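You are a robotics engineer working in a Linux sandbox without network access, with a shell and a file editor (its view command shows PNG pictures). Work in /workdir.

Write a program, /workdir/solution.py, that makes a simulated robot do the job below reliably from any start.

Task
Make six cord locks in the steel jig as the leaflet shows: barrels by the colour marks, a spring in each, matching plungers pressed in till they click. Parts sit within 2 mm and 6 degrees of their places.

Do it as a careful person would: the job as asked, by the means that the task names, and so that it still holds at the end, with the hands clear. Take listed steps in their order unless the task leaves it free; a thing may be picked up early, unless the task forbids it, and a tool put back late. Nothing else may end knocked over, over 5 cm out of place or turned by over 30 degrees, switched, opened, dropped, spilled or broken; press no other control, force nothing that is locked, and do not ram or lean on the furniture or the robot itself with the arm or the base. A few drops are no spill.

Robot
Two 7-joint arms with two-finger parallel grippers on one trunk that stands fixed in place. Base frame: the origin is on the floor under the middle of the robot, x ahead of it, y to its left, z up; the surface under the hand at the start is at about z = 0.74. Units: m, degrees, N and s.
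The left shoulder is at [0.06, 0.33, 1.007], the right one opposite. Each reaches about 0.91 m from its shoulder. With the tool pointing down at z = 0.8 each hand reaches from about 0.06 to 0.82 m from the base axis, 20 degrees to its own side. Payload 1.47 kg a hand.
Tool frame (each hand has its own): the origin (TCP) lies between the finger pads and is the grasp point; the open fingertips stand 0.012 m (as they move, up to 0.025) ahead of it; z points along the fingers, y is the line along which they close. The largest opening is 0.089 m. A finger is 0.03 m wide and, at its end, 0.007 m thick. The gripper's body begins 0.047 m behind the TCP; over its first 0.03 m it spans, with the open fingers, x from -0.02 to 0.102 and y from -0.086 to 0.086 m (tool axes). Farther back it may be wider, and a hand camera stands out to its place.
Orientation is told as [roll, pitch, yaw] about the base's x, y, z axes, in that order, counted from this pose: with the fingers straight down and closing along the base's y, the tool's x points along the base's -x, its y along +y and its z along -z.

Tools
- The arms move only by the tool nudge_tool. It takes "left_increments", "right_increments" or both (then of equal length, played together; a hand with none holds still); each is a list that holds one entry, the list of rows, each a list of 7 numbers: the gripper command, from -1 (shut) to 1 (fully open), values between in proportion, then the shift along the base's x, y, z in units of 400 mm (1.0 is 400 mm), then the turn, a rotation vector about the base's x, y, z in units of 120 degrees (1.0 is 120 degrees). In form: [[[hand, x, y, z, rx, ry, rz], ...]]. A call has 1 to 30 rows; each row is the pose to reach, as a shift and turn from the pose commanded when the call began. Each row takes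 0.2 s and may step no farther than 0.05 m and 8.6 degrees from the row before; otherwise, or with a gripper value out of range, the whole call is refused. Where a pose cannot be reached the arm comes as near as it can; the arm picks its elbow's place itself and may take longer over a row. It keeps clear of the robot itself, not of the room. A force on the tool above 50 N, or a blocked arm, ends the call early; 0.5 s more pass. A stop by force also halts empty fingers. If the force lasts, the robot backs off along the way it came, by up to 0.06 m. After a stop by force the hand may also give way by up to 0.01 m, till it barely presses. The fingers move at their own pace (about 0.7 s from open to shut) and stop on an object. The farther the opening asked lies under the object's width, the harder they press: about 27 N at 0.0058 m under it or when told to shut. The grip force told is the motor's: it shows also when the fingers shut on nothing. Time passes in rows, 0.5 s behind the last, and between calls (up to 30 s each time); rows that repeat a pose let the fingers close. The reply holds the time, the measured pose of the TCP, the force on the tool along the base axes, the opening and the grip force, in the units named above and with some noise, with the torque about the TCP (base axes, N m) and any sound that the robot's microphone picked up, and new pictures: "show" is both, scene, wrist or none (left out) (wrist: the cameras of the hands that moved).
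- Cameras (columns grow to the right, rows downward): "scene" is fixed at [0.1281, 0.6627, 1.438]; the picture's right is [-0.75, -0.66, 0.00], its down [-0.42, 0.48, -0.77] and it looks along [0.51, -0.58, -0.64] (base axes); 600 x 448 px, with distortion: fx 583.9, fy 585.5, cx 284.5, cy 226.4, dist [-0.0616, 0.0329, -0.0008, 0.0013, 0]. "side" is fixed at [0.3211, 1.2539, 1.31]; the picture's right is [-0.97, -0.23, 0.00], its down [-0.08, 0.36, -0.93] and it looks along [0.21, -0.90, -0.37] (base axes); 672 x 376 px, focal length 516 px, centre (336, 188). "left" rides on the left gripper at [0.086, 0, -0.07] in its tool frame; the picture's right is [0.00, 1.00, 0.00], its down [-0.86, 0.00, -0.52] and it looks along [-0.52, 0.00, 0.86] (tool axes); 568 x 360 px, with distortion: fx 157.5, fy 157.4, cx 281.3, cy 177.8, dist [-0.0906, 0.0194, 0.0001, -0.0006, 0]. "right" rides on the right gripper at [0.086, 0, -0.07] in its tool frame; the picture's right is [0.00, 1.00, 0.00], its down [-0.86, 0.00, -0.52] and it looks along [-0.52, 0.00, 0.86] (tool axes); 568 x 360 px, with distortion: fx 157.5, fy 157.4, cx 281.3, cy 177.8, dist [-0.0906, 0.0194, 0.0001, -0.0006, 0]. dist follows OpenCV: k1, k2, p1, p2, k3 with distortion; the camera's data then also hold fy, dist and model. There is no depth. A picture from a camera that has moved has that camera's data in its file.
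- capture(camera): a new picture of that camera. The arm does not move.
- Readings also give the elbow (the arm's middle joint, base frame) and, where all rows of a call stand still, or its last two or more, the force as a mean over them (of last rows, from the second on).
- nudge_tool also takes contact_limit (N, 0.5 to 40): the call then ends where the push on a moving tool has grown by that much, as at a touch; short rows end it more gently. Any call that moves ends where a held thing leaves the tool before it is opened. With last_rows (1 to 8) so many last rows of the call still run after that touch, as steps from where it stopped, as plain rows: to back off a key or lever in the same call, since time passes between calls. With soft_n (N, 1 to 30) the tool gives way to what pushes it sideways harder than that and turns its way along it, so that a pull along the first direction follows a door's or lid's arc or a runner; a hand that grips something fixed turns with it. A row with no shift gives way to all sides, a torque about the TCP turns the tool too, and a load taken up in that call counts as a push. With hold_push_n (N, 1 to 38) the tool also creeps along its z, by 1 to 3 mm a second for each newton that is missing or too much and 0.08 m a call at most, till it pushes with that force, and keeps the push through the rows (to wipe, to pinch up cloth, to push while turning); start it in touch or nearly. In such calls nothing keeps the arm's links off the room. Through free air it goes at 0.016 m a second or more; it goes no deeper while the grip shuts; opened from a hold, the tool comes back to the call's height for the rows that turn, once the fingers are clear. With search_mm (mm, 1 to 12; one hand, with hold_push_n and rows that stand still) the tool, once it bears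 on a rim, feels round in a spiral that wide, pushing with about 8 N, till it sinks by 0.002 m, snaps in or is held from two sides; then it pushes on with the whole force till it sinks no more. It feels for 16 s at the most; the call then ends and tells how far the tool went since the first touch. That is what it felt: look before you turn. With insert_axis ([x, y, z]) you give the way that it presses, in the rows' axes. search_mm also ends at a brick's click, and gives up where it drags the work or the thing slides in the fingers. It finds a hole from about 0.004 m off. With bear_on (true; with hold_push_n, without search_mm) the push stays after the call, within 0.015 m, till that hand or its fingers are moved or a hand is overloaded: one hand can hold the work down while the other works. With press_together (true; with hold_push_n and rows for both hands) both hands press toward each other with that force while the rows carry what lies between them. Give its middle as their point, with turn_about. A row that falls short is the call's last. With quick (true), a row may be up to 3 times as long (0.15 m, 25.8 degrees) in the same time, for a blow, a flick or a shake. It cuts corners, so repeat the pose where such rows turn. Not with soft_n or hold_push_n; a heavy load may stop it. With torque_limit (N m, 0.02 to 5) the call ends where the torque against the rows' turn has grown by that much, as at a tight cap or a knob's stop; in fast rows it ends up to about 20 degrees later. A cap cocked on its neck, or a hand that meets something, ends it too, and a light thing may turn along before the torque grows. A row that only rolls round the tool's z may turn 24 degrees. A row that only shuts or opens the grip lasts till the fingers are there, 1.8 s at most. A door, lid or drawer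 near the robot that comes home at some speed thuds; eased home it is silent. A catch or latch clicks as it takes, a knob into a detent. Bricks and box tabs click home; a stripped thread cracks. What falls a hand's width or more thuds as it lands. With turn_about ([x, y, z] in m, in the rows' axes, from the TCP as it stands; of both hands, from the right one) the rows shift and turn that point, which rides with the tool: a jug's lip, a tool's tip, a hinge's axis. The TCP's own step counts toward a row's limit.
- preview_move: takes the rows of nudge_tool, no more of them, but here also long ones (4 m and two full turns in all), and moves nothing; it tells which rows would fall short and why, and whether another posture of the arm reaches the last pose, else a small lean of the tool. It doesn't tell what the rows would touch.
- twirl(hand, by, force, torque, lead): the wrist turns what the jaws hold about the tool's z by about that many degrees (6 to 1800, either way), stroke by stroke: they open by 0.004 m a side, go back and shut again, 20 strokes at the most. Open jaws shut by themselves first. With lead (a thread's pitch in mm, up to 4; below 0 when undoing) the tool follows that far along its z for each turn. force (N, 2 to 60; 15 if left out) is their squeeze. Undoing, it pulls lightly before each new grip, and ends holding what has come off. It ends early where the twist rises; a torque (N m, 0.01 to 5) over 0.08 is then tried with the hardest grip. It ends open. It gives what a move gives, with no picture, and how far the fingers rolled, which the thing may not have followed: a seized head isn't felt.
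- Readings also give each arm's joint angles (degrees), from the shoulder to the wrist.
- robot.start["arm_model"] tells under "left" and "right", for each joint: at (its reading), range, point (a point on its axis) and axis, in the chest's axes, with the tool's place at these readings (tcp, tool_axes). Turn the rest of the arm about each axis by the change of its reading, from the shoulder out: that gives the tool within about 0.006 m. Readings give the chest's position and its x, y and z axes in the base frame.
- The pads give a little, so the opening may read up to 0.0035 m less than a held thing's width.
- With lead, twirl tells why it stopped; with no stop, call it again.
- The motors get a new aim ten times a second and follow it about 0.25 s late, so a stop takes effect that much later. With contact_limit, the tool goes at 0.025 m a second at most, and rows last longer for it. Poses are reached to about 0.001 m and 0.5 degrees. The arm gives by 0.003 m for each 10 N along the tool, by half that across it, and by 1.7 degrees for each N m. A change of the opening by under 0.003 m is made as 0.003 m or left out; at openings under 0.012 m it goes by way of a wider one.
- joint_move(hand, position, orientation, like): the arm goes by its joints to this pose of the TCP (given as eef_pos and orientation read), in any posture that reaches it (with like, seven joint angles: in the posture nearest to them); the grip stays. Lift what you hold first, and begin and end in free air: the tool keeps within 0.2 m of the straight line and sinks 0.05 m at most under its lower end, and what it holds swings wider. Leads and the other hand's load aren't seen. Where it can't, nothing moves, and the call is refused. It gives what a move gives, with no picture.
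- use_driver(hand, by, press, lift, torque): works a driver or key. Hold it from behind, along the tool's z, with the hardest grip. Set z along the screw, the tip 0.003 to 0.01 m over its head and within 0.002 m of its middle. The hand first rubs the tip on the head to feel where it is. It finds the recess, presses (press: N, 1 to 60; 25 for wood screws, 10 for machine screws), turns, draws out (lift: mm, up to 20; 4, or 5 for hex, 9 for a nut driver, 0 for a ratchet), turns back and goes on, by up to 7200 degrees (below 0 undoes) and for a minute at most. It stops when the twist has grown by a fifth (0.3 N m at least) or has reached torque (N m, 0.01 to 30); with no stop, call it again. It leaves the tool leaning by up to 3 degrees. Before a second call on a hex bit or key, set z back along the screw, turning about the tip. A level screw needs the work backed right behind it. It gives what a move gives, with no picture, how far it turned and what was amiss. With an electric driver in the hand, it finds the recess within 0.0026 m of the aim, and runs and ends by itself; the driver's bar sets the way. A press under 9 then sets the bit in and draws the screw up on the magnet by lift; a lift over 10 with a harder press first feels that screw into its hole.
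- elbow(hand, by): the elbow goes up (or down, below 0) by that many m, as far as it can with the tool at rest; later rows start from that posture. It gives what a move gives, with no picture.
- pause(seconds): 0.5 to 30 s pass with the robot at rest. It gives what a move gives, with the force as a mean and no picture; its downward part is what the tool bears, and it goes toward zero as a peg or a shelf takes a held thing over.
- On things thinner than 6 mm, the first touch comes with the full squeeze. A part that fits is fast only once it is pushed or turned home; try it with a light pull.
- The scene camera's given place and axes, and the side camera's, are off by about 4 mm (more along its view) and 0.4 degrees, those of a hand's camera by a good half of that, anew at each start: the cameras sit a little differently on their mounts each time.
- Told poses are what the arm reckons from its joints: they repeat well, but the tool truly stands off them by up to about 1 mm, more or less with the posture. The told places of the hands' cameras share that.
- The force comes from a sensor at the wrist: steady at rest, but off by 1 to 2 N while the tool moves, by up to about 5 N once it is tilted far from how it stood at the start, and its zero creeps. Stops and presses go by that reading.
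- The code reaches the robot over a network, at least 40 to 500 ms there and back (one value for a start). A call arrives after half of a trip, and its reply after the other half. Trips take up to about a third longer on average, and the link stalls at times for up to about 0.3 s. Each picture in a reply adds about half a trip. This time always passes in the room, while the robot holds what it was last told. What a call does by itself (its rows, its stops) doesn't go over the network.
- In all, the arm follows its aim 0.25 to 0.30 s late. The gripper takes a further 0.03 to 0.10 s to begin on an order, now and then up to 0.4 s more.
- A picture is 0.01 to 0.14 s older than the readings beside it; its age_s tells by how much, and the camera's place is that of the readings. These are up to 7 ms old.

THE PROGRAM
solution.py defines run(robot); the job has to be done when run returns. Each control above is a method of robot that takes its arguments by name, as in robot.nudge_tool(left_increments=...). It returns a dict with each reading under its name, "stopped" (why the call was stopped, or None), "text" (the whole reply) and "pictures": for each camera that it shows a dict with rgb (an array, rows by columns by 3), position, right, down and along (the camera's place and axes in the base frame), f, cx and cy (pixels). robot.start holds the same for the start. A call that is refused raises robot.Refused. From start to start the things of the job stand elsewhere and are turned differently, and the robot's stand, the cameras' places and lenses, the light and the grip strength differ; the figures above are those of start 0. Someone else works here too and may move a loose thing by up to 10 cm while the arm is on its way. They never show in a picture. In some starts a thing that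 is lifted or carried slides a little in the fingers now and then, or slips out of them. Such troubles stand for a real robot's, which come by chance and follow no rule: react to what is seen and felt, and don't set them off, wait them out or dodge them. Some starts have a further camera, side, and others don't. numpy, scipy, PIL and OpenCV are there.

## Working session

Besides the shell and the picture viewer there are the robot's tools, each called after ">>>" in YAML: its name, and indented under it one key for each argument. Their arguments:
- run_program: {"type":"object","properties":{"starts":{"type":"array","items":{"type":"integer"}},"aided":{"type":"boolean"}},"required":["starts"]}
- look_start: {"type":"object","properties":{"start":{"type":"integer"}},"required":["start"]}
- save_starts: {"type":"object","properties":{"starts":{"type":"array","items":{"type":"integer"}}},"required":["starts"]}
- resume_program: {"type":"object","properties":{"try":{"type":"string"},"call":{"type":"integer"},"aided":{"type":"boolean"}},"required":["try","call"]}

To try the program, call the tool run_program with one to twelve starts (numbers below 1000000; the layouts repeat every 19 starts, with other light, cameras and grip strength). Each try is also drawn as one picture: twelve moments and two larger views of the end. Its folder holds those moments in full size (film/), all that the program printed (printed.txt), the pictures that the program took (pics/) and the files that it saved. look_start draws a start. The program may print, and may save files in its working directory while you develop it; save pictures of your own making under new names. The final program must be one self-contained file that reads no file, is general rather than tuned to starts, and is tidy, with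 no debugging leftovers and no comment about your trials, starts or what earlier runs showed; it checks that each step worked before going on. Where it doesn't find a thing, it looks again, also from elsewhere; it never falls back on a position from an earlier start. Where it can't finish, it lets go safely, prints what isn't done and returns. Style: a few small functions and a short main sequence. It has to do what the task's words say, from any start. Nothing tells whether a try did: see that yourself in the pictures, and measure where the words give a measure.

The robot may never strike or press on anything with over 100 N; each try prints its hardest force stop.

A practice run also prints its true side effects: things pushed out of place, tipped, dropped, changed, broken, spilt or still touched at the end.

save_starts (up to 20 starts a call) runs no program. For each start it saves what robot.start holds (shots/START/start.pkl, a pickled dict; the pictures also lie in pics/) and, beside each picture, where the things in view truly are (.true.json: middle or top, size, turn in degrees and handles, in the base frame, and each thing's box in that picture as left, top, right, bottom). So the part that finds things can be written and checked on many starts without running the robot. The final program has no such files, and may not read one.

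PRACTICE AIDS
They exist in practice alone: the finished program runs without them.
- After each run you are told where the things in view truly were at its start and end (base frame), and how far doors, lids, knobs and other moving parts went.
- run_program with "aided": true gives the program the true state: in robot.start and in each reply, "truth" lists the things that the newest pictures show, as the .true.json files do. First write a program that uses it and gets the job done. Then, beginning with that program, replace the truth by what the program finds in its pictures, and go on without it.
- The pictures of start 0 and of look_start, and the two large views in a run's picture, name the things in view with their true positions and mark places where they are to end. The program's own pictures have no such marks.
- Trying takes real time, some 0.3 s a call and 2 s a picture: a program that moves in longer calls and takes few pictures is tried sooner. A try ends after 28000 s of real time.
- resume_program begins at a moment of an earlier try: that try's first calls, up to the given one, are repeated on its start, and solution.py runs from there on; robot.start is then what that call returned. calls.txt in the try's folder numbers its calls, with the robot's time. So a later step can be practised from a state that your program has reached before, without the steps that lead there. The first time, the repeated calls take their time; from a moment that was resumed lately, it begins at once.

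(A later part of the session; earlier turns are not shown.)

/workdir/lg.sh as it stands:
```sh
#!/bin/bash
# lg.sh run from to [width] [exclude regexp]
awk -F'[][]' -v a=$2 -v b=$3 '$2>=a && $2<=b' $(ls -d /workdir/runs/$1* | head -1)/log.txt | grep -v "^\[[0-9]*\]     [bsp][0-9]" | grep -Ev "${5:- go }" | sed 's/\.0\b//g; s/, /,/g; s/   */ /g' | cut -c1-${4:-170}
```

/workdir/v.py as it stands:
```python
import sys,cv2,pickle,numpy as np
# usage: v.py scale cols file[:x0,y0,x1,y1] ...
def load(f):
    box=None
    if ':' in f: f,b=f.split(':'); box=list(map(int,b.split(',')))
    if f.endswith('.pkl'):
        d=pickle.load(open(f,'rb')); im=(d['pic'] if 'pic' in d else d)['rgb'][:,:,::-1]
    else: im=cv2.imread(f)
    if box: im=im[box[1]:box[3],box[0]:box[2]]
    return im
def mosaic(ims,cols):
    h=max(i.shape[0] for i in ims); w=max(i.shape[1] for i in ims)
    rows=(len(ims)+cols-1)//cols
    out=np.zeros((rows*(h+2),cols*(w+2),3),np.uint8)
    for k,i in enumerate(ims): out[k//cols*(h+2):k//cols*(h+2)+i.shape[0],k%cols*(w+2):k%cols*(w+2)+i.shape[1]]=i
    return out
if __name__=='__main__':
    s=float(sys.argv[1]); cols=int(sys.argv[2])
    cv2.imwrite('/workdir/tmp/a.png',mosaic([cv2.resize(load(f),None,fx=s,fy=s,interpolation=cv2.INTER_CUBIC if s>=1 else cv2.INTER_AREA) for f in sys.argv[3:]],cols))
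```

>>> run_program:
  starts: [38,42,44,48,56,41,45,49,51,52]
  aided: true

```text
start 38: the program ran to its end; ended at 744 s after 464 calls; force stops 0; side effects: none; picture: runs/037_start38/film.png
truly, at the start (base frame, m): steel lock jig middle [0.699, 0.16, 0.75], turned 102.0 degrees; red flat barrel middle [0.619, 0.361, 0.755], turned -143.0 degrees; large lock spring middle [0.525, 0.015, 0.749], turned -101.0 degrees; blue flat barrel middle [0.703, 0.478, 0.755], turned -97.0 degrees; large lock spring middle [0.622, -0.064, 0.756], turned -41.0 degrees; yellow flat barrel middle [0.593, 0.429, 0.755], turned -163.0 degrees; large lock spring middle [0.534, -0.153, 0.749], turned -164.0 degrees; blue flat barrel middle [0.689, 0.335, 0.755], turned -23.0 degrees; large lock spring middle [0.621, -0.126, 0.756], turned 59.0 degrees; yellow flat barrel middle [0.684, 0.431, 0.755], turned -71.0 degrees; large lock spring middle [0.626, -0.236, 0.749], turned -40.0 degrees; red flat barrel middle [0.573, 0.275, 0.755], turned 110.0 degrees; large lock spring middle [0.538, -0.115, 0.749], turned -96.0 degrees; red flat plunger middle [0.721, -0.111, 0.761], turned -91.0 degrees; blue flat plunger middle [0.676, -0.053, 0.761], turned -91.0 degrees; yellow flat plunger middle [0.882, -0.132, 0.748], turned -152.0 degrees
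truly, at the end (base frame, m): steel lock jig middle [0.699, 0.16, 0.75], turned 102.0 degrees; red flat barrel middle [0.671, 0.267, 0.765], turned 102.0 degrees; large lock spring middle [0.716, 0.052, 0.761], turned -55.0 degrees; blue flat barrel middle [0.689, 0.18, 0.765], turned 102.0 degrees; yellow flat barrel middle [0.68, 0.223, 0.765], turned 102.0 degrees; large lock spring middle [0.698, 0.137, 0.761], turned -105.0 degrees; blue flat barrel middle [0.707, 0.094, 0.765], turned -78.0 degrees; yellow flat barrel middle [0.698, 0.137, 0.765], turned -78.0 degrees; red flat barrel middle [0.715, 0.051, 0.765], turned 102.0 degrees; red flat plunger middle [0.671, 0.267, 0.785], turned -78.0 degrees; blue flat plunger middle [0.707, 0.094, 0.785], turned -78.0 degrees; yellow flat plunger middle [0.68, 0.223, 0.785], turned 101.0 degrees; blue flat plunger middle [0.689, 0.18, 0.785], turned -78.0 degrees; yellow flat plunger middle [0.698, 0.137, 0.785], turned -78.0 degrees; red flat plunger middle [0.715, 0.051, 0.785], turned -80.0 degrees; orange back stop middle [0.595, -0.495, 0.746], turned -10.0 degrees
[206] Trouble: the hand fell short of its aim
[464] 6 of 6 cord locks are made.
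[464] calls 464 real s 843 moves 653 pics 105

start 42: the program ran to its end; ended at 1121 s after 597 calls; force stops 0; side effects: none; picture: runs/037_start42/film.png
truly, at the start (base frame, m): steel lock jig middle [0.641, 0.059, 0.75], turned -19.0 degrees; red flat barrel middle [0.441, 0.272, 0.755], turned 161.0 degrees; large lock spring middle [0.428, -0.013, 0.749], turned 12.0 degrees; blue flat barrel middle [0.682, 0.463, 0.755], turned -102.0 degrees; large lock spring middle [0.506, -0.094, 0.749], turned 143.0 degrees; yellow flat barrel middle [0.682, 0.397, 0.755], turned 143.0 degrees; large lock spring middle [0.517, -0.13, 0.749], turned -56.0 degrees; blue flat barrel middle [0.608, 0.22, 0.755], turned 122.0 degrees; large lock spring middle [0.618, -0.17, 0.756], turned 60.0 degrees; yellow flat barrel middle [0.735, 0.437, 0.755], turned 22.0 degrees; large lock spring middle [0.658, -0.287, 0.749], turned 163.0 degrees; red flat barrel middle [0.742, 0.334, 0.755], turned -164.0 degrees; large lock spring middle [0.519, -0.241, 0.749], turned -100.0 degrees; red flat plunger middle [0.787, -0.169, 0.748], turned 89.0 degrees; blue flat plunger middle [0.672, -0.097, 0.761], turned -90.0 degrees; yellow flat plunger middle [0.875, -0.277, 0.748], turned -129.0 degrees
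truly, at the end (base frame, m): steel lock jig middle [0.641, 0.059, 0.75], turned -19.0 degrees; red flat barrel middle [0.538, 0.1, 0.765], turned 161.0 degrees; large lock spring middle [0.581, 0.086, 0.761], turned -59.0 degrees; blue flat barrel middle [0.664, 0.057, 0.765], turned 161.0 degrees; yellow flat barrel middle [0.622, 0.072, 0.765], turned 161.0 degrees; blue flat barrel middle [0.58, 0.086, 0.765], turned 162.0 degrees; yellow flat barrel middle [0.705, 0.044, 0.765], turned -20.0 degrees; large lock spring middle [0.668, -0.175, 0.763], turned -164.0 degrees; red flat barrel middle [0.747, 0.029, 0.765], turned 159.0 degrees; red flat plunger middle [0.787, -0.169, 0.748], turned 89.0 degrees; blue flat plunger middle [0.672, -0.097, 0.761], turned -90.0 degrees; yellow flat plunger middle [0.875, -0.277, 0.748], turned -129.0 degrees; blue flat plunger middle [0.568, -0.303, 0.748], turned 127.0 degrees; yellow flat plunger middle [0.672, -0.155, 0.761], turned -90.0 degrees; red flat plunger middle [0.76, -0.106, 0.748], turned 172.0 degrees; orange back stop middle [0.595, -0.545, 0.746], turned -10.0 degrees
[80] Trouble: the barrel isn't where it seemed to be
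[239] Trouble: the move was stopped: stopped in row 10 (right hand): the held thing left the tool; the commanded pose is now 
[274] Trouble: the move was stopped: stopped in row 4 (right hand): the held thing left the tool; the commanded pose is now t
[335] Trouble: the spring isn't where it seemed to be
[360] Trouble: the spring isn't where it seemed to be
[383] Trouble: no spring is in sight that a hand can take
[412] Trouble: the spring isn't where it seemed to be
[438] Trouble: the spring isn't where it seemed to be
[461] Trouble: no spring is in sight that a hand can take
[489] Trouble: the spring isn't where it seemed to be
[510] Trouble: no spring is in sight that a hand can take
[538] Trouble: the spring isn't where it seemed to be
[564] Trouble: the spring isn't where it seemed to be
[590] Trouble: the spring isn't where it seemed to be
[597] Not done: pocket 1 lacks its plunger
[597] Not done: pocket 2 lacks its plunger
[597] Not done: pocket 3 lacks its plunger
[597] Not done: pocket 4 lacks its plunger
[597] Not done: pocket 5 lacks its plunger
[597] Not done: pocket 6 lacks its spring, plunger
[597] 0 of 6 cord locks are made.
[597] calls 597 real s 1182 moves 778 pics 147

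start 44: the program ran to its end; ended at 756 s after 445 calls; force stops 0; side effects: none; picture: runs/037_start44/film.png
truly, at the start (base frame, m): steel lock jig middle [0.605, 0.12, 0.75], turned -90.0 degrees; red flat barrel middle [0.533, 0.154, 0.755], turned 174.0 degrees; large lock spring middle [0.481, 0.002, 0.749], turned -121.0 degrees; blue flat barrel middle [0.6, 0.368, 0.755], turned -69.0 degrees; large lock spring middle [0.443, 0.009, 0.749], turned -4.0 degrees; yellow flat barrel middle [0.386, 0.338, 0.755], turned 137.0 degrees; large lock spring middle [0.568, -0.139, 0.756], turned 10.0 degrees; blue flat barrel middle [0.762, 0.335, 0.755], turned -38.0 degrees; large lock spring middle [0.407, -0.114, 0.749], turned 81.0 degrees; yellow flat barrel middle [0.653, 0.423, 0.755], turned -140.0 degrees; large lock spring middle [0.578, -0.28, 0.749], turned -104.0 degrees; red flat barrel middle [0.537, 0.333, 0.755], turned -171.0 degrees; large lock spring middle [0.501, -0.306, 0.749], turned 40.0 degrees; red flat plunger middle [0.668, -0.155, 0.761], turned -90.0 degrees; blue flat plunger middle [0.622, -0.097, 0.761], turned -90.0 degrees; yellow flat plunger middle [0.788, -0.295, 0.748], turned -121.0 degrees
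truly, at the end (base frame, m): steel lock jig middle [0.604, 0.12, 0.75], turned -90.0 degrees; red flat barrel middle [0.61, 0.23, 0.765], turned -90.0 degrees; blue flat barrel middle [0.61, 0.186, 0.765], turned -90.0 degrees; large lock spring middle [0.61, 0.186, 0.761], turned 54.0 degrees; yellow flat barrel middle [0.611, 0.055, 0.765], turned 90.0 degrees; blue flat barrel middle [0.61, 0.098, 0.765], turned -89.0 degrees; yellow flat barrel middle [0.61, 0.142, 0.765], turned 90.0 degrees; red flat barrel middle [0.611, 0.01, 0.765], turned 91.0 degrees; red flat plunger middle [0.61, 0.23, 0.785], turned -90.0 degrees; blue flat plunger middle [0.61, 0.186, 0.785], turned -90.0 degrees; yellow flat plunger middle [0.61, 0.142, 0.785], turned -90.0 degrees; blue flat plunger middle [0.61, 0.098, 0.785], turned -89.0 degrees; yellow flat plunger middle [0.611, 0.055, 0.785], turned -90.0 degrees; red flat plunger middle [0.611, 0.01, 0.785], turned -89.0 degrees; orange back stop middle [0.545, -0.545, 0.746], turned -10.0 degrees; silver stripper plate middle [0.58, -0.418, 0.758], turned -87.0 degrees
[445] 6 of 6 cord locks are made.
[445] calls 445 real s 857 moves 693 pics 101

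start 48: the program ran to its end; ended at 1865 s after 1056 calls; force stops 0; side effects: none; picture: runs/037_start48/film.png
truly, at the start (base frame, m): steel lock jig middle [0.665, 0.196, 0.75], turned -6.0 degrees; red flat barrel middle [0.506, 0.284, 0.755], turned 179.0 degrees; large lock spring middle [0.668, 0.125, 0.749], turned 135.0 degrees; blue flat barrel middle [0.661, 0.542, 0.755], turned 75.0 degrees; large lock spring middle [0.509, 0.117, 0.749], turned 55.0 degrees; yellow flat barrel middle [0.625, 0.418, 0.755], turned 178.0 degrees; large lock spring middle [0.618, -0.039, 0.756], turned 10.0 degrees; blue flat barrel middle [0.802, 0.385, 0.755], turned -62.0 degrees; large lock spring middle [0.618, -0.07, 0.756], turned 60.0 degrees; yellow flat barrel middle [0.705, 0.352, 0.755], turned -76.0 degrees; large lock spring middle [0.469, -0.016, 0.749], turned 170.0 degrees; red flat barrel middle [0.535, 0.33, 0.755], turned 36.0 degrees; large lock spring middle [0.543, -0.12, 0.749], turned 55.0 degrees; red flat plunger middle [0.852, 0.04, 0.748], turned -123.0 degrees; blue flat plunger middle [0.662, 0.091, 0.748], turned -5.0 degrees; yellow flat plunger middle [0.8, -0.125, 0.748], turned -114.0 degrees
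truly, at the end (base frame, m): steel lock jig middle [0.665, 0.196, 0.75], turned -6.0 degrees; red flat barrel middle [0.554, 0.214, 0.769], turned 174.0 degrees; large lock spring middle [0.557, 0.214, 0.771], turned 129.0 degrees; blue flat barrel middle [0.688, 0.199, 0.765], turned -6.0 degrees; large lock spring middle [0.603, 0.209, 0.764], turned -22.0 degrees; yellow flat barrel middle [0.732, 0.195, 0.765], turned 174.0 degrees; large lock spring middle [0.731, 0.196, 0.761], turned -73.0 degrees; blue flat barrel middle [0.603, 0.209, 0.768], turned -6.0 degrees; large lock spring middle [0.775, 0.191, 0.761], turned 42.0 degrees; yellow flat barrel middle [0.644, 0.205, 0.765], turned -6.0 degrees; large lock spring middle [0.643, 0.205, 0.761], turned 130.0 degrees; red flat barrel middle [0.774, 0.19, 0.765], turned -6.0 degrees; large lock spring middle [0.687, 0.199, 0.761], turned -52.0 degrees; red flat plunger middle [0.578, 0.211, 0.777], turned -13.0 degrees; blue flat plunger middle [0.688, 0.199, 0.785], turned -6.0 degrees; yellow flat plunger middle [0.732, 0.195, 0.785], turned -6.0 degrees
[142] Trouble: the spring has jammed in pocket 1
[297] Trouble: the spring isn't where it seemed to be
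[504] Trouble: the barrel leans in pocket 1
[535] Trouble: the barrel leans in pocket 1
[566] Trouble: the barrel leans in pocket 1
[596] Trouble: the barrel leans in pocket 1
[626] Trouble: the barrel leans in pocket 1
[656] Trouble: the barrel leans in pocket 1
[688] Trouble: the barrel leans in pocket 1
[798] Trouble: no plunger is in sight that a hand can take
[820] Trouble: no plunger is in sight that a hand can take
[846] Trouble: no plunger is in sight that a hand can take
[868] Trouble: no plunger is in sight that a hand can take
[896] Trouble: no plunger is in sight that a hand can take
[916] Trouble: no plunger is in sight that a hand can take
[948] Trouble: no plunger is in sight that a hand can take
[972] Trouble: no plunger is in sight that a hand can take
[998] Trouble: no plunger is in sight that a hand can take
[1024] Trouble: no plunger is in sight that a hand can take
[1050] Trouble: no plunger is in sight that a hand can take
[1056] Not done: pocket 1 lacks its plunger
[1056] 5 of 6 cord locks are made.
[1056] calls 1056 real s 1785 moves 1239 pics 209

start 56: the program ran to its end; ended at 1181 s after 691 calls; force stops 0; side effects: none; picture: runs/037_start56/film.png
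truly, at the start (base frame, m): steel lock jig middle [0.602, 0.312, 0.75], turned 163.0 degrees; red flat barrel middle [0.583, 0.442, 0.755], turned 14.0 degrees; large lock spring middle [0.554, 0.152, 0.756], turned -91.0 degrees; blue flat barrel middle [0.722, 0.482, 0.755], turned -117.0 degrees; large lock spring middle [0.554, 0.121, 0.756], turned -41.0 degrees; yellow flat barrel middle [0.545, 0.528, 0.755], turned -81.0 degrees; blue flat barrel middle [0.676, 0.472, 0.755], turned -159.0 degrees; yellow flat barrel middle [0.628, 0.632, 0.755], turned -30.0 degrees; red flat barrel middle [0.503, 0.466, 0.755], turned 63.0 degrees; large lock spring middle [0.409, -0.045, 0.749], turned -10.0 degrees; red flat plunger middle [0.834, 0.043, 0.748], turned -63.0 degrees; blue flat plunger middle [0.608, 0.131, 0.761], turned -91.0 degrees; yellow flat plunger middle [0.804, -0.082, 0.748], turned -121.0 degrees; blue flat plunger middle [0.617, -0.061, 0.748], turned 60.0 degrees; yellow flat plunger middle [0.607, 0.073, 0.761], turned -91.0 degrees; red flat plunger middle [0.713, 0.161, 0.748], turned 11.0 degrees
truly, at the end (base frame, m): steel lock jig middle [0.602, 0.312, 0.75], turned 163.0 degrees; red flat barrel middle [0.706, 0.274, 0.765], turned -17.0 degrees; blue flat barrel middle [0.58, 0.313, 0.765], turned 163.0 degrees; yellow flat barrel middle [0.622, 0.3, 0.765], turned 163.0 degrees; blue flat barrel middle [0.664, 0.287, 0.765], turned 163.0 degrees; yellow flat barrel middle [0.538, 0.325, 0.765], turned -17.0 degrees; red flat barrel middle [0.495, 0.338, 0.765], turned -17.0 degrees; red flat plunger middle [0.495, 0.338, 0.785], turned -17.0 degrees; blue flat plunger middle [0.664, 0.287, 0.785], turned -17.0 degrees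; yellow flat plunger middle [0.538, 0.325, 0.785], turned -16.0 degrees; blue flat plunger middle [0.58, 0.313, 0.785], turned -16.0 degrees; yellow flat plunger middle [0.622, 0.3, 0.785], turned -17.0 degrees; red flat plunger middle [0.706, 0.274, 0.785], turned 163.0 degrees; orange back stop middle [0.545, -0.395, 0.746], turned -10.0 degrees; press tool base middle [0.615, -0.538, 0.801], turned -90.0 degrees; silver stripper plate middle [0.58, -0.268, 0.758], turned -87.0 degrees
[42] Trouble: the barrel isn't where it seemed to be
[199] Trouble: the spring has jammed in pocket 3
[358] Trouble: the move was stopped: stopped in row 12 (left hand): the held thing left the tool; the commanded pose is now t
[691] 6 of 6 cord locks are made.
[691] calls 691 real s 1222 moves 925 pics 140

start 41: the program ran to its end; ended at 716 s after 435 calls; force stops 0; side effects: none; picture: runs/037_start41/film.png
truly, at the start (base frame, m): steel lock jig middle [0.561, 0.261, 0.75], turned -5.0 degrees; red flat barrel middle [0.562, 0.386, 0.755], turned -84.0 degrees; large lock spring middle [0.601, 0.148, 0.749], turned -58.0 degrees; blue flat barrel middle [0.614, 0.537, 0.755], turned 25.0 degrees; large lock spring middle [0.489, 0.071, 0.749], turned 70.0 degrees; yellow flat barrel middle [0.498, 0.38, 0.755], turned 67.0 degrees; large lock spring middle [0.348, -0.021, 0.749], turned -156.0 degrees; blue flat barrel middle [0.624, 0.346, 0.755], turned -23.0 degrees; large lock spring middle [0.391, 0.04, 0.749], turned 41.0 degrees; yellow flat barrel middle [0.623, 0.39, 0.755], turned -130.0 degrees; large lock spring middle [0.553, -0.197, 0.756], turned 111.0 degrees; red flat barrel middle [0.578, 0.334, 0.755], turned 9.0 degrees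; large lock spring middle [0.357, -0.144, 0.749], turned -34.0 degrees; red flat plunger middle [0.652, -0.149, 0.761], turned -89.0 degrees; blue flat plunger middle [0.605, -0.092, 0.761], turned -89.0 degrees; yellow flat plunger middle [0.653, -0.207, 0.761], turned -89.0 degrees
truly, at the end (base frame, m): steel lock jig middle [0.561, 0.261, 0.75], turned -5.0 degrees; red flat barrel middle [0.452, 0.276, 0.765], turned -5.0 degrees; large lock spring middle [0.452, 0.276, 0.761], turned -145.0 degrees; blue flat barrel middle [0.496, 0.273, 0.765], turned -5.0 degrees; yellow flat barrel middle [0.54, 0.269, 0.765], turned -5.0 degrees; large lock spring middle [0.583, 0.266, 0.761], turned 162.0 degrees; blue flat barrel middle [0.584, 0.265, 0.765], turned -5.0 degrees; large lock spring middle [0.54, 0.269, 0.761], turned -23.0 degrees; yellow flat barrel middle [0.628, 0.261, 0.765], turned 175.0 degrees; red flat barrel middle [0.671, 0.258, 0.765], turned -5.0 degrees; red flat plunger middle [0.452, 0.276, 0.785], turned -5.0 degrees; blue flat plunger middle [0.496, 0.273, 0.785], turned -5.0 degrees; yellow flat plunger middle [0.54, 0.269, 0.785], turned -5.0 degrees; blue flat plunger middle [0.584, 0.265, 0.785], turned -5.0 degrees; yellow flat plunger middle [0.628, 0.261, 0.785], turned -5.0 degrees; red flat plunger middle [0.671, 0.258, 0.785], turned 175.0 degrees
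[370] Trouble: no plunger is in sight that a hand can take
[435] 6 of 6 cord locks are made.
[435] calls 435 real s 827 moves 649 pics 103

start 45: the program ran to its end; ended at 1140 s after 577 calls; force stops 0; side effects: none; picture: runs/037_start45/film.png
truly, at the start (base frame, m): steel lock jig middle [0.679, 0.085, 0.75], turned -46.0 degrees; red flat barrel middle [0.605, 0.288, 0.755], turned -50.0 degrees; large lock spring middle [0.431, 0.027, 0.749], turned -56.0 degrees; blue flat barrel middle [0.789, 0.37, 0.755], turned -147.0 degrees; large lock spring middle [0.443, -0.034, 0.749], turned -3.0 degrees; yellow flat barrel middle [0.583, 0.42, 0.755], turned -9.0 degrees; large lock spring middle [0.538, -0.157, 0.749], turned 99.0 degrees; blue flat barrel middle [0.611, 0.238, 0.755], turned -67.0 degrees; large lock spring middle [0.549, -0.111, 0.749], turned 149.0 degrees; yellow flat barrel middle [0.668, 0.349, 0.755], turned 2.0 degrees; large lock spring middle [0.458, -0.2, 0.749], turned -111.0 degrees; red flat barrel middle [0.533, 0.25, 0.755], turned -77.0 degrees; large lock spring middle [0.51, -0.158, 0.749], turned -110.0 degrees; red flat plunger middle [0.718, -0.155, 0.761], turned -90.0 degrees; blue flat plunger middle [0.672, -0.097, 0.761], turned -90.0 degrees; yellow flat plunger middle [0.718, -0.213, 0.761], turned -90.0 degrees
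truly, at the end (base frame, m): steel lock jig middle [0.679, 0.085, 0.75], turned -46.0 degrees; red flat barrel middle [0.608, 0.169, 0.765], turned -46.0 degrees; large lock spring middle [0.637, 0.137, 0.761], turned 25.0 degrees; blue flat barrel middle [0.699, 0.073, 0.765], turned 133.0 degrees; large lock spring middle [0.669, 0.105, 0.761], turned 89.0 degrees; yellow flat barrel middle [0.729, 0.041, 0.765], turned -47.0 degrees; blue flat barrel middle [0.638, 0.137, 0.765], turned -46.0 degrees; yellow flat barrel middle [0.668, 0.105, 0.765], turned -46.0 degrees; red flat barrel middle [0.759, 0.009, 0.765], turned -47.0 degrees; red flat plunger middle [0.718, -0.155, 0.761], turned -90.0 degrees; blue flat plunger middle [0.638, 0.137, 0.785], turned -46.0 degrees; yellow flat plunger middle [0.718, -0.213, 0.761], turned -90.0 degrees; blue flat plunger middle [0.655, -0.312, 0.748], turned -142.0 degrees; yellow flat plunger middle [0.44, 0.021, 0.754], turned -45.0 degrees; red flat plunger middle [0.608, 0.169, 0.785], turned -46.0 degrees; orange back stop middle [0.595, -0.545, 0.746], turned -10.0 degrees
[298] Trouble: pocket 3 isn't ready for its plunger
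[327] Trouble: the spring isn't where it seemed to be
[354] Trouble: the spring isn't where it seemed to be
[382] Trouble: row 1 steps farther than a row can; nothing moved
[408] Trouble: the spring isn't where it seemed to be
[435] Trouble: the spring isn't where it seemed to be
[465] Trouble: row 1 steps farther than a row can; nothing moved
[492] Trouble: row 1 steps farther than a row can; nothing moved
[518] Trouble: the spring isn't where it seemed to be
[544] Trouble: the spring isn't where it seemed to be
[572] Trouble: the spring isn't where it seemed to be
[577] Not done: pocket 3 lacks its spring, plunger
[577] Not done: pocket 4 lacks its plunger
[577] Not done: pocket 5 lacks its plunger
[577] Not done: pocket 6 lacks its plunger
[577] 2 of 6 cord locks are made.
[577] calls 577 real s 1190 moves 810 pics 161

start 49: the program ran to its end; ended at 828 s after 504 calls; force stops 0; side effects: none; picture: runs/037_start49/film.png
truly, at the start (base frame, m): steel lock jig middle [0.551, 0.088, 0.75], turned 173.0 degrees; red flat barrel middle [0.53, 0.271, 0.755], turned 109.0 degrees; large lock spring middle [0.467, -0.006, 0.749], turned -111.0 degrees; blue flat barrel middle [0.487, 0.326, 0.755], turned 168.0 degrees; large lock spring middle [0.353, 0.022, 0.749], turned 69.0 degrees; yellow flat barrel middle [0.556, 0.442, 0.755], turned -101.0 degrees; large lock spring middle [0.565, -0.144, 0.756], turned 25.0 degrees; blue flat barrel middle [0.699, 0.302, 0.755], turned 23.0 degrees; large lock spring middle [0.395, -0.071, 0.749], turned 28.0 degrees; yellow flat barrel middle [0.674, 0.43, 0.755], turned 118.0 degrees; large lock spring middle [0.401, -0.128, 0.749], turned 155.0 degrees; red flat barrel middle [0.447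, 0.269, 0.755], turned 45.0 degrees; large lock spring middle [0.484, -0.242, 0.749], turned 176.0 degrees; red flat plunger middle [0.666, -0.134, 0.761], turned -75.0 degrees; blue flat plunger middle [0.606, -0.089, 0.761], turned -75.0 degrees; yellow flat plunger middle [0.681, -0.19, 0.761], turned -75.0 degrees
truly, at the end (base frame, m): steel lock jig middle [0.551, 0.088, 0.75], turned 173.0 degrees; red flat barrel middle [0.659, 0.068, 0.765], turned 172.0 degrees; blue flat barrel middle [0.616, 0.074, 0.765], turned 173.0 degrees; large lock spring middle [0.616, 0.074, 0.761], turned 0.0 degrees; yellow flat barrel middle [0.572, 0.079, 0.765], turned 173.0 degrees; blue flat barrel middle [0.528, 0.085, 0.765], turned -7.0 degrees; yellow flat barrel middle [0.484, 0.09, 0.765], turned 172.0 degrees; red flat barrel middle [0.441, 0.096, 0.765], turned -7.0 degrees; red flat plunger middle [0.659, 0.068, 0.785], turned -9.0 degrees; blue flat plunger middle [0.528, 0.085, 0.785], turned -7.0 degrees; yellow flat plunger middle [0.484, 0.09, 0.785], turned -8.0 degrees; blue flat plunger middle [0.616, 0.074, 0.785], turned -7.0 degrees; yellow flat plunger middle [0.572, 0.079, 0.785], turned 172.0 degrees; red flat plunger middle [0.441, 0.096, 0.785], turned -7.0 degrees; orange back stop middle [0.495, -0.545, 0.746], turned -10.0 degrees; silver stripper plate middle [0.53, -0.418, 0.758], turned -87.0 degrees
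[60] Trouble: the barrel isn't where it seemed to be
[265] Trouble: no spring is in sight that a hand can take
[395] Trouble: the move was stopped: stopped in row 20 (right hand): the held thing left the tool; the commanded pose is now 
[504] 6 of 6 cord locks are made.
[504] calls 504 real s 950 moves 727 pics 108

start 51: the program ran to its end; ended at 1343 s after 654 calls; force stops 0; side effects: none; picture: runs/037_start51/film.png
truly, at the start (base frame, m): steel lock jig middle [0.621, 0.223, 0.75], turned -25.0 degrees; red flat barrel middle [0.591, 0.41, 0.755], turned -48.0 degrees; large lock spring middle [0.512, 0.1, 0.749], turned 86.0 degrees; blue flat barrel middle [0.532, 0.613, 0.755], turned -79.0 degrees; large lock spring middle [0.48, 0.102, 0.749], turned 37.0 degrees; yellow flat barrel middle [0.558, 0.489, 0.755], turned -22.0 degrees; large lock spring middle [0.498, 0.03, 0.749], turned 166.0 degrees; blue flat barrel middle [0.733, 0.452, 0.755], turned -165.0 degrees; large lock spring middle [0.533, -0.083, 0.749], turned 93.0 degrees; yellow flat barrel middle [0.747, 0.526, 0.755], turned -35.0 degrees; large lock spring middle [0.603, -0.123, 0.749], turned -31.0 degrees; red flat barrel middle [0.638, 0.491, 0.755], turned 147.0 degrees; large lock spring middle [0.524, -0.17, 0.749], turned -174.0 degrees; red flat plunger middle [0.718, -0.005, 0.761], turned -90.0 degrees; blue flat plunger middle [0.643, 0.113, 0.748], turned -126.0 degrees; yellow flat plunger middle [0.822, -0.058, 0.748], turned 98.0 degrees
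truly, at the end (base frame, m): steel lock jig middle [0.621, 0.223, 0.75], turned -25.0 degrees; red flat barrel middle [0.524, 0.276, 0.765], turned -25.0 degrees; blue flat barrel middle [0.643, 0.219, 0.765], turned 154.0 degrees; yellow flat barrel middle [0.604, 0.237, 0.765], turned -25.0 degrees; blue flat barrel middle [0.564, 0.257, 0.765], turned 155.0 degrees; yellow flat barrel middle [0.684, 0.2, 0.765], turned -26.0 degrees; red flat barrel middle [0.723, 0.181, 0.765], turned 155.0 degrees; red flat plunger middle [0.723, 0.181, 0.785], turned -25.0 degrees; blue flat plunger middle [0.643, 0.113, 0.748], turned -126.0 degrees; yellow flat plunger middle [0.684, 0.2, 0.785], turned 155.0 degrees; blue flat plunger middle [0.564, 0.257, 0.785], turned -26.0 degrees; yellow flat plunger middle [0.604, 0.237, 0.785], turned -25.0 degrees; red flat plunger middle [0.524, 0.276, 0.785], turned -27.0 degrees; orange back stop middle [0.595, -0.395, 0.746], turned -10.0 degrees; press tool base middle [0.665, -0.538, 0.801], turned -90.0 degrees; silver stripper plate middle [0.63, -0.268, 0.758], turned -87.0 degrees
[382] Trouble: the plunger isn't where it seemed to be
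[427] Trouble: no plunger is in sight that a hand can take
[450] Trouble: no plunger is in sight that a hand can take
[472] Trouble: no plunger is in sight that a hand can take
[494] Trouble: no plunger is in sight that a hand can take
[516] Trouble: no plunger is in sight that a hand can take
[538] Trouble: no plunger is in sight that a hand can take
[560] Trouble: no plunger is in sight that a hand can take
[582] Trouble: no plunger is in sight that a hand can take
[604] Trouble: no plunger is in sight that a hand can take
[626] Trouble: no plunger is in sight that a hand can take
[648] Trouble: no plunger is in sight that a hand can take
[654] Not done: pocket 4 lacks its plunger
[654] 5 of 6 cord locks are made.
[654] calls 654 real s 1247 moves 866 pics 165

start 52: the program ran to its end; ended at 759 s after 452 calls; force stops 0; side effects: none; picture: runs/037_start52/film.png
truly, at the start (base frame, m): steel lock jig middle [0.587, 0.178, 0.75], turned 112.0 degrees; red flat barrel middle [0.364, 0.349, 0.755], turned -80.0 degrees; large lock spring middle [0.518, -0.027, 0.756], turned -90.0 degrees; blue flat barrel middle [0.525, 0.518, 0.755], turned 177.0 degrees; large lock spring middle [0.343, -0.013, 0.749], turned 102.0 degrees; yellow flat barrel middle [0.51, 0.466, 0.755], turned 170.0 degrees; large lock spring middle [0.518, -0.089, 0.756], turned 10.0 degrees; blue flat barrel middle [0.651, 0.372, 0.755], turned 149.0 degrees; large lock spring middle [0.404, -0.099, 0.749], turned -26.0 degrees; yellow flat barrel middle [0.583, 0.48, 0.755], turned 115.0 degrees; large lock spring middle [0.47, -0.149, 0.749], turned -60.0 degrees; red flat barrel middle [0.57, 0.412, 0.755], turned -118.0 degrees; large lock spring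 middle [0.393, -0.241, 0.749], turned -126.0 degrees; red flat plunger middle [0.723, -0.18, 0.748], turned 180.0 degrees; blue flat plunger middle [0.572, -0.047, 0.761], turned -90.0 degrees; yellow flat plunger middle [0.602, -0.229, 0.748], turned -177.0 degrees
truly, at the end (base frame, m): steel lock jig middle [0.587, 0.178, 0.75], turned 112.0 degrees; red flat barrel middle [0.541, 0.278, 0.765], turned -68.0 degrees; blue flat barrel middle [0.574, 0.196, 0.765], turned 112.0 degrees; large lock spring middle [0.59, 0.155, 0.761], turned 161.0 degrees; yellow flat barrel middle [0.59, 0.155, 0.765], turned 112.0 degrees; blue flat barrel middle [0.607, 0.115, 0.765], turned 112.0 degrees; yellow flat barrel middle [0.557, 0.237, 0.765], turned 112.0 degrees; red flat barrel middle [0.623, 0.074, 0.765], turned 112.0 degrees; red flat plunger middle [0.541, 0.278, 0.785], turned -68.0 degrees; blue flat plunger middle [0.607, 0.115, 0.785], turned -68.0 degrees; yellow flat plunger middle [0.557, 0.237, 0.785], turned -68.0 degrees; blue flat plunger middle [0.574, 0.196, 0.785], turned -68.0 degrees; yellow flat plunger middle [0.59, 0.155, 0.785], turned -68.0 degrees; red flat plunger middle [0.623, 0.074, 0.785], turned -68.0 degrees; orange back stop middle [0.495, -0.495, 0.746], turned -10.0 degrees; silver stripper plate middle [0.53, -0.368, 0.758], turned -87.0 degrees
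[452] 6 of 6 cord locks are made.
[452] calls 452 real s 807 moves 644 pics 102
```

```bash
cd /workdir; cat tmp/base.py; ./lg.sh 037_start42 225 365 200
```

```text
import sys,glob,re,pickle,time; sys.path.insert(0,'/workdir')
for _f in sorted(glob.glob('/workdir/src/[a-y]_*.py')): exec(compile(open(_f).read(),_f,'exec'))
from v import mosaic
np.set_printoptions(precision=2,suppress=True,linewidth=170,legacy='1.25')
PAL=np.array([[255,0,255],[0,150,0],[255,0,0],[255,255,0],[0,0,255],[40,40,40],[220,220,220],[0,255,255]])
KN={k.name:k for k in STAGES}
def rd(run): return sorted(glob.glob(f'/workdir/runs/{run}*'),key=len)[0]
def V(run,n,mount=None):
    m=pickle.load(open(f'{rd(run)}/v{n:04d}.pkl','rb')); pic=dict(m['pic'],rgb=cv2.imdecode(m['png'],1))
    v=View(pic,m['tool'],m['w'],m['mount'] if mount is None else mount); v.m=m; v.n=n; return v
def nums(run): return sorted(int(f[-8:-4]) for f in glob.glob(f'{rd(run)}/v*.pkl'))
def loglines(run,key): return [(int(l[1:l.index(']')]),l.strip()) for l in open(f'{rd(run)}/log.txt') if key in l and l[0]=='[']
def draw(v,solids=(),box=(0,0,568,360),s=2,lab=False,txt=None):
    im=v.rgb
    if lab: im=PAL[v.label]*(0.5+0.5*v.open[...,None])
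    im=np.clip((np.clip(im[box[1]:box[3],box[0]:box[2],::-1],0,255)/255.)**0.75*255,0,255).astype(np.uint8)
    im=cv2.resize(im,None,fx=s,fy=s,interpolation=cv2.INTER_CUBIC if not lab else cv2.INTER_NEAREST)
    for so in solids:
        uv=(v.project(so)-box[:2]+0.5)*s-0.5
        cv2.polylines(im,[cv2.convexHull(np.int32(np.clip(uv,-5000,5000)*16))],True,(255,0,255),1,cv2.LINE_AA,4)
    cv2.putText(im,txt or str(v.n),(2,12),0,0.45,(255,255,255),1,cv2.LINE_AA)
    return im
def crop(v,p,r=30,s=3,solids=(),**k):
    c=np.clip(v.project(np.array(p)).astype(int),r,(568-r,360-r)); return draw(v,solids,(c[0]-r,c[1]-r,c[0]+r,c[1]+r),s,**k)
def show(ims,c=2): cv2.imwrite('/workdir/tmp/a.png',mosaic(ims,c))
def truejig(run):
    for n in nums(run):
        for t in pickle.load(open(f'{rd(run)}/v{n:04d}.pkl','rb'))['truth'] or []:
            if 'lock jig' in t['name']: return Jig(frame(turn('z',t['yaw']),np.array(t['centre'])+[0,0,0.01]),[2,4,3,4,3,2])
[225] line_up [0.3,-0.1,0]
[226] lower f=4 short=0 [666.7,65.2,807.9,71,10] F [-0.3,-0.5,0.5] w 10
[230] inspect 3 -> 2 TRUE larg spring d=[-0.2,-1.5,0] yaw=-35 tilt=0
[230] CHOOSE spring7@[656.4,-284.5,749] up=[0,0,1] yaw=0 q=0.77 right [659.8,-284.5,776.5,-0,20] cost 3.2 pocket 4
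[234] seen spring7@[657.4,-286.5,749] up=[0,0,1] yaw=0 q=0.64 TRUE larg spring d=[0.6,-0.5,0] yaw=163 tilt=0
[236] lower f=4 short=0 [660.8,-286.5,776.5,-0,20] F [-0.2,-0.6,0.5] w 18.8
[239] reply: ['stopped in row 10 (right hand): the held thing left the tool; the commanded pose is now the measured one']
[239] GO FAILED right ([660.8,-286.5,806.5,-0,20],[-5.7,28,9.5,115.6,-17.6,17.7,17.9]) -> [[660.8,-286.5,856,-0,20],[682.2,-24.4,856,71,10],[682.2,-24.4,856,71,10]] at [675,-127.9,856,43,14] [0,14,-13
[239] Trouble: the move was stopped: stopped in row 10 (right hand): the held thing left the tool; the commanded pose is now the measured one
[251] straighten r J [-21,-23,-2,141,-1,62,-23]
[259] survey jig [641.1,60.2,760] -18.5 [2,4,3,4,3,2] board 1 progress [2,2,2,2,1,1] {'barrel': 0,'spring': 4,'plunger': 6} mounts [[0.5,0.4,-1.6],[1.5,0,0.5]]
[259] CHOOSE spring7@[616.3,-166.8,759] up=[0.26,0.97,0] yaw=165 q=0.81 right [611.9,-183.4,780.7,75,60] cost 5.6 pocket None
[261] straighten l J [-23,-23,0,140,0,63,-24]
[265] seen spring7@[618.3,-169.8,756] up=[0,0,1] yaw=0 q=0.52 TRUE larg spring d=[-0.3,-0.2,0] yaw=60 tilt=0
[265] CHOOSE spring7@[618.3,-169.8,756] up=[0,0,1] yaw=0 q=0.52 right [613.9,-171,783.8,15,40] cost 4.6 pocket 4
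[269] seen spring7@[617.3,-168.8,756] up=[0,0,1] yaw=0 q=0.67 TRUE larg spring d=[0.7,-1.2,0] yaw=60 tilt=0
[271] lower f=4 short=0 [612.9,-170,783.8,15,40] F [-0.1,-0.6,0.5] w 18.4
[274] reply: ['stopped in row 4 (right hand): the held thing left the tool; the commanded pose is now the measured one']
[274] GO FAILED right ([612.9,-170,813.8,15,40],[22.4,25.1,-7.4,135.5,-5.8,-20.7,8]) -> [[612.9,-170,856,15,40],[682.6,-23.8,856,71,10],[682.6,-23.8,856,71,10]] at [621.6,-151.1,856,22,36] [0.5,36.5,-
[274] Trouble: the move was stopped: stopped in row 4 (right hand): the held thing left the tool; the commanded pose is now the measured one
[286] straighten r J [-23,-23,-1,141,0,62,-24]
[294] survey jig [641.2,59.8,760] -18.8 [2,4,3,4,3,2] board 1 progress [2,2,2,2,1,1] {'barrel': 0,'spring': 3,'plunger': 6} mounts [[0.4,0.2,-1.1],[1.6,0.1,0.4]]
[294] CHOOSE spring7@[604.8,-191.6,759] up=[0.97,0.26,0] yaw=105 q=0.62 right [588.3,-196.1,780.7,15,60] cost 5.3 pocket None
[296] straighten l J [-23,-23,-1,140,0,62,-24]
[300] seen spring7@[604.8,-192.6,759] up=[0.97,0.26,0] yaw=105 q=0.58 TRUE larg spring d=[-0.8,-1.4,0] yaw=-87 tilt=90
[302] lower f=4 short=0.1 [588.3,-197.1,780.8,15,60] F [0,-1.2,1.3] w 19.6
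[306] lower f=4 short=0.2 [498.2,-20,769,-0,-20] F [-0.5,-0.7,2.6] w 9.6
[308] CHOOSE spring7@[480.1,-19.8,749.6] up=[-0.17,0,0.99] yaw=90 q=0.58 left [479.7,-19.4,773.5,-45,0] cost 2.2 pocket 4
[310] straighten r J [-23,-23,-1,141,0,62,-23]
[314] seen spring7@[483.1,-20.8,749] up=[0,0,1] yaw=0 q=0.74 TRUE larg spring d=[-0.1,-0.2,0] yaw=-105 tilt=180
[316] lower f=4 short=0 [483.1,-20.8,772.9,-45,-0] F [-0.3,-0.1,0.3] w 21.2
[320] in hand TRUE larg spring d=[-0.2,-0.6,-0.2] yaw=-169 tilt=179 w 10
[320] inspect 4 -> 1 
[322] in hand TRUE larg spring d=[-0.1,-1,-0.3] yaw=-169 tilt=179 w 10
[323] line_up [-0.1,0,-0]
[324] lower f=4 short=0 [706.6,45.3,805.1,-109,0] F [-0.1,0,0.5] w 10
[328] inspect 4 -> 2 TRUE larg spring d=[-1.2,-0.6,0] yaw=-170 tilt=180
[328] CHOOSE spring7@[274.7,104.7,745] up=[1,-0,0] yaw=90 q=0.62 right [287.9,104.7,768.6,180,50] cost 8.8 pocket None
[330] straighten l J [-23,-23,0,141,0,62,-23]
[335] seen spring7@[273.7,114.7,749] up=[0,0,1] yaw=0 q=0.00 TRUE larg spring d=[265.3,-14.7,12] yaw=173 tilt=0
[335] Trouble: the spring isn't where it seemed to be
[348] straighten r J [-23,-23,0,141,0,62,-23]
[356] survey jig [641.3,59.7,760] -19 [2,4,3,4,3,2] board 1 progress [2,2,2,2,2,1] {'barrel': 0,'spring': 3,'plunger': 6} mounts [[0.6,0.3,-1.8],[1.4,-0.1,0.2]]
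[356] CHOOSE spring7@[247.7,-24.3,745] up=[0,-1,0] yaw=0 q=0.63 left [247.7,-7.1,766.7,-90,60] cost 5.4 pocket None
[360] seen spring7@[237.7,-21.3,749] up=[0,0,1] yaw=0 q=0.20 TRUE larg spring d=[301.3,121.3,12] yaw=173 tilt=0
[360] seen spring7@[237.7,-23.3,749] up=[0,0,1] yaw=0 q=0.00 TRUE larg spring d=[301.3,123.3,12] yaw=173 tilt=0
[360] Trouble: the spring isn't where it seemed to be
[365] straighten l J [-24,-23,1,141,0,62,-24]
```

```bash
cd /workdir; ./lg.sh 037_start45 270 385 200
```

```text
[271] in hand TRUE blueplunger d=[88.8,23.2,-43.1] yaw=-46 tilt=0 w 26
[271] inspect 0 -> 2 
[273] in hand TRUE blueplunger d=[30.7,-31,-23.2] yaw=-46 tilt=0 w 26
[274] line_up [-0.1,0.1,-0]
[275] lower f=4 short=2.9 [608.1,169.7,814.9,44,20] F [0.5,0,2.8] w 26
[279] inspect 0 -> 3 TRUE blueplunger d=[31.2,-31.6,0] yaw=-46 tilt=0
[281] straighten r J [-24,-23,1,141,1,62,-24]
[285] reply: ['heard: snap']
[285] lower f=22 short=20.2 [607,168.6,822.4,-46,-0] F [-0.9,0.2,1.3] stop w 0
[286] CHOOSE plunger3@[672.4,-154.4,761] up=[-0,0,1] yaw=88 q=0.86 right [674,-154.5,789.5,-2,20] cost 5.1 pocket 2
[288] straighten l J [-23,-23,-1,141,0,62,-24]
[292] seen plunger3@[671.8,-154.1,760.9] up=[0,0,1] yaw=90 q=0.89 TRUE red plunger d=[46.2,-0.9,0.1] yaw=-90 tilt=0
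[294] lower f=4 short=0 [673.4,-154.1,789.4,-0,20] F [0.5,0.2,-0.2] w 34.8
[298] in hand TRUE blueplunger d=[28.2,86.9,-43.4] yaw=-46 tilt=0 w 26
[298] inspect 2 -> 1 
[298] Trouble: pocket 3 isn't ready for its plunger
[301] lower f=4 short=0.3 [441.4,21.4,781.8,45,20] F [1.4,0.6,0.9] w 26
[315] straighten r J [-23,-23,-1,141,0,62,-24]
[323] survey jig [679,85,760] -46.4 [2,4,3,4,3,2] board 1 progress [3,3,1,2,2,2] {'barrel': 0,'spring': 6,'plunger': 4} mounts [[1.8,2.5,1.1],[1.4,1.7,4.6]]
[323] CHOOSE spring7@[219.8,292.4,749] up=[0,0,1] yaw=0 q=0.51 left [221,288,776.8,105,40] cost 5.8 pocket 2
[327] seen spring7@[209.8,282.4,749] up=[0,0,1] yaw=0 q=0.00 TRUE larg spring d=[398.2,-113.4,12] yaw=-122 tilt=0
[327] Trouble: the spring isn't where it seemed to be
[332] straighten l J [-23,-23,0,141,0,62,-23]
[342] straighten r J [-23,-23,-1,141,0,62,-23]
[350] survey jig [679.6,85.4,760] -46.6 [2,4,3,4,3,2] board 1 progress [3,3,1,2,2,2] {'barrel': 0,'spring': 8,'plunger': 4} mounts [[1.1,2.1,1.4],[1.5,1.8,4.7]]
[350] CHOOSE spring7@[273,258,749] up=[0,0,1] yaw=0 q=0.52 left [272.1,261.3,776.5,105,20] cost 3.9 pocket 2
[354] seen spring7@[274,248,749] up=[0,0,1] yaw=0 q=0.22 TRUE larg spring d=[334,-79,12] yaw=-122 tilt=0
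[354] seen spring7@[274,248,749] up=[0,0,1] yaw=0 q=0.29 TRUE larg spring d=[334,-79,12] yaw=-122 tilt=0
[354] seen spring7@[263,248,749] up=[0,0,1] yaw=0 q=0.00 TRUE larg spring d=[345,-79,12] yaw=-122 tilt=0
[354] Trouble: the spring isn't where it seemed to be
[358] straighten l J [-23,-23,-1,140,0,63,-24]
[368] straighten r J [-23,-23,-1,141,0,62,-24]
[376] survey jig [679,85.5,760] -46.3 [2,4,3,4,3,2] board 1 progress [3,3,1,2,2,2] {'barrel': 0,'spring': 11,'plunger': 4} mounts [[1.2,2.2,1.7],[1.4,1.7,4.7]]
[376] CHOOSE spring7@[209.4,-270.5,745] up=[0.5,0.87,0] yaw=150 q=0.65 right [217,-274.9,768.7,150,50] cost 17.3 pocket None
[378] straighten l J [-23,-23,0,140,0,62,-24]
[381] reply: ['right hand out of reach,approached as far as the arm can: row 13 (row 13: joint 2,4 at its end (1 is at the shoulder); short by 0.003 m and 7 degr']
[382] Trouble: row 1 steps farther than a row can; nothing moved
[385] reply: ['right hand out of reach,approached as far as the arm can: row 2 (row 2: joint 2,4 at its end (1 is at the shoulder); short by 0.033 m and 4 degree']
[385] GO FAILED right ([211.2,-242.1,856.4,-21,36],[140.4,-116,-53.1,181.2,-71.9,148.2,149.1]) -> [[211.2,-242.1,856.4,-21,36],[380,-470,960,0,0],[380,-470,960,0,0]] at [212.3,-243.4,859.1,-21,36] [0.
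```

```bash
cd /workdir; ./lg.sh 037_start42 365 600 200 | grep -E "survey|CHOOSE|Trouble|seen" | head -40; grep -A1 "survey jig" runs/037_start42/log.txt | grep -v survey | tail -12
```

```text
[383] survey jig [641.3,60.1,760] -18.9 [2,4,3,4,3,2] board 1 progress [2,2,2,2,2,1] {'barrel': 0,'spring': 2,'plunger': 6} mounts [[0.2,0.6,-1.7],[1.2,-0.3,0.6]]
[383] CHOOSE nothing
[383] Trouble: no spring is in sight that a hand can take
[405] survey jig [641,59.9,760] -18.9 [2,4,3,4,3,2] board 1 progress [2,2,2,2,2,1] {'barrel': 0,'spring': 2,'plunger': 6} mounts [[0.4,0.3,-1.7],[1.3,-0.3,0.7]]
[405] CHOOSE spring7@[269,-153.6,745] up=[0.71,-0.71,0] yaw=45 q=0.69 right [281.1,-165.8,766.7,135,60] cost 6.2 pocket None
[412] seen spring7@[278,-143.6,749] up=[0,0,1] yaw=0 q=0.19 TRUE larg spring d=[261,243.6,12] yaw=173 tilt=0
[412] seen spring7@[279,-144.6,745] up=[0.71,-0.71,0] yaw=45 q=0.00 TRUE larg spring d=[260,244.6,16] yaw=173 tilt=0
[412] Trouble: the spring isn't where it seemed to be
[433] survey jig [641,58.9,760] -19.1 [2,4,3,4,3,2] board 1 progress [2,2,2,2,2,1] {'barrel': 0,'spring': 1,'plunger': 6} mounts [[0.4,0.3,-1.4],[1.2,-0.2,0.7]]
[433] CHOOSE spring7@[255,-37,745] up=[0.87,0.5,0] yaw=120 q=0.52 left [266.4,-30.4,768.6,-150,50] cost 7.4 pocket None
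[438] seen spring7@[246,-27,749] up=[0,0,1] yaw=0 q=0.25 TRUE larg spring d=[293,127,12] yaw=173 tilt=0
[438] seen spring7@[265,-46,749] up=[0,0,1] yaw=0 q=0.00 TRUE larg spring d=[274,146,12] yaw=173 tilt=0
[438] Trouble: the spring isn't where it seemed to be
[461] survey jig [640.8,59.6,760] -18.8 [2,4,3,4,3,2] board 1 progress [2,2,2,2,2,1] {'barrel': 0,'spring': 2,'plunger': 6} mounts [[0.1,0.6,-1.2],[1.1,-0.3,0.9]]
[461] CHOOSE nothing
[461] Trouble: no spring is in sight that a hand can take
[483] survey jig [641.1,59.7,760] -18.7 [2,4,3,4,3,2] board 1 progress [2,2,2,2,2,1] {'barrel': 0,'spring': 1,'plunger': 6} mounts [[-0.2,0.3,-1.4],[0.9,-0.2,0.9]]
[483] CHOOSE spring7@[279.8,130.3,745] up=[0.26,-0.97,0] yaw=15 q=0.57 right [284.2,113.8,766.7,105,60] cost 6.6 pocket None
[489] seen spring7@[289.8,140.3,749] up=[0,0,1] yaw=0 q=0.02 TRUE larg spring d=[249.2,-40.3,12] yaw=173 tilt=0
[489] Trouble: the spring isn't where it seemed to be
[510] survey jig [641.1,59.5,760] -18.7 [2,4,3,4,3,2] board 1 progress [2,2,2,2,2,1] {'barrel': 0,'spring': 2,'plunger': 6} mounts [[-0.1,0.1,-1.2],[1,-0.4,0.8]]
[510] CHOOSE nothing
[510] Trouble: no spring is in sight that a hand can take
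[532] survey jig [641.1,59.3,760] -18.8 [2,4,3,4,3,2] board 1 progress [2,2,2,2,2,1] {'barrel': 0,'spring': 1,'plunger': 6} mounts [[0.1,0.5,-1.5],[1.3,-0.4,1]]
[532] CHOOSE spring7@[268.9,-9.4,745] up=[0.97,0.26,0] yaw=105 q=0.64 right [252.3,-13.8,766.7,15,60] cost 5.5 pocket None
[538] seen spring7@[278.9,-19.4,749] up=[0,0,1] yaw=0 q=0.00 TRUE larg spring d=[260.1,119.4,12] yaw=173 tilt=0
[538] Trouble: the spring isn't where it seemed to be
[560] survey jig [641.2,59.9,760] -18.9 [2,4,3,4,3,2] board 1 progress [2,2,2,2,2,1] {'barrel': 0,'spring': 3,'plunger': 6} mounts [[-0.1,0.6,-2.1],[0.7,-0.7,1.2]]
[560] CHOOSE spring7@[264.8,90.8,745] up=[0.97,0.26,0] yaw=105 q=0.55 left [252,87.4,768.6,15,50] cost 6.8 pocket None
[564] seen spring7@[274.8,80.8,749] up=[0,0,1] yaw=0 q=0.00 TRUE larg spring d=[264.2,19.2,12] yaw=173 tilt=0
[564] Trouble: the spring isn't where it seemed to be
[586] survey jig [641.1,59.7,760] -18.8 [2,4,3,4,3,2] board 1 progress [2,2,2,2,2,1] {'barrel': 0,'spring': 2,'plunger': 6} mounts [[-0.2,0.6,-1.8],[1,-0.5,1.2]]
[586] CHOOSE spring7@[275.3,278.4,745] up=[0,-1,0] yaw=0 q=0.50 left [275.3,295.6,766.7,-90,60] cost 5.9 pocket None
[590] seen spring7@[265.3,278.4,749] up=[0,0,1] yaw=0 q=0.00 TRUE larg spring d=[273.7,-178.4,12] yaw=173 tilt=0
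[590] Trouble: the spring isn't where it seemed to be
--
[461]     p4(672,-96); p3L(873,-276); p3(672,-155); p2L(760,-106); p2L(786,-169); p4L(567,-301); s7L(871,-552); s7L(870,-508)
--
[483]     p3L(874,-275); p4(672,-96); p3(672,-154); p4L(567,-302); p2L(760,-106); p2L(787,-168); s7L(280,130)
--
[510]     p3L(874,-275); p4L(567,-302); p4(672,-97); p2L(787,-168); p3(672,-154); p2L(761,-106); s7L(872,-511); s7L(872,-556)
--
[532]     p3L(873,-276); p4(672,-97); p3(672,-155); p4L(567,-302); p2L(787,-169); p2L(761,-106); s7L(269,-9)
--
[560]     p3L(874,-276); p4(672,-96); p3(672,-154); p2L(761,-106); p2L(787,-169); p4L(567,-301); s7L(265,91); s7L(871,-553); s7L(871,-510)
--
[586]     p3L(874,-275); p3(672,-154); p4(672,-96); p2L(760,-106); p2L(787,-168); p4L(567,-301); s7L(871,-511); s7L(275,278)
```

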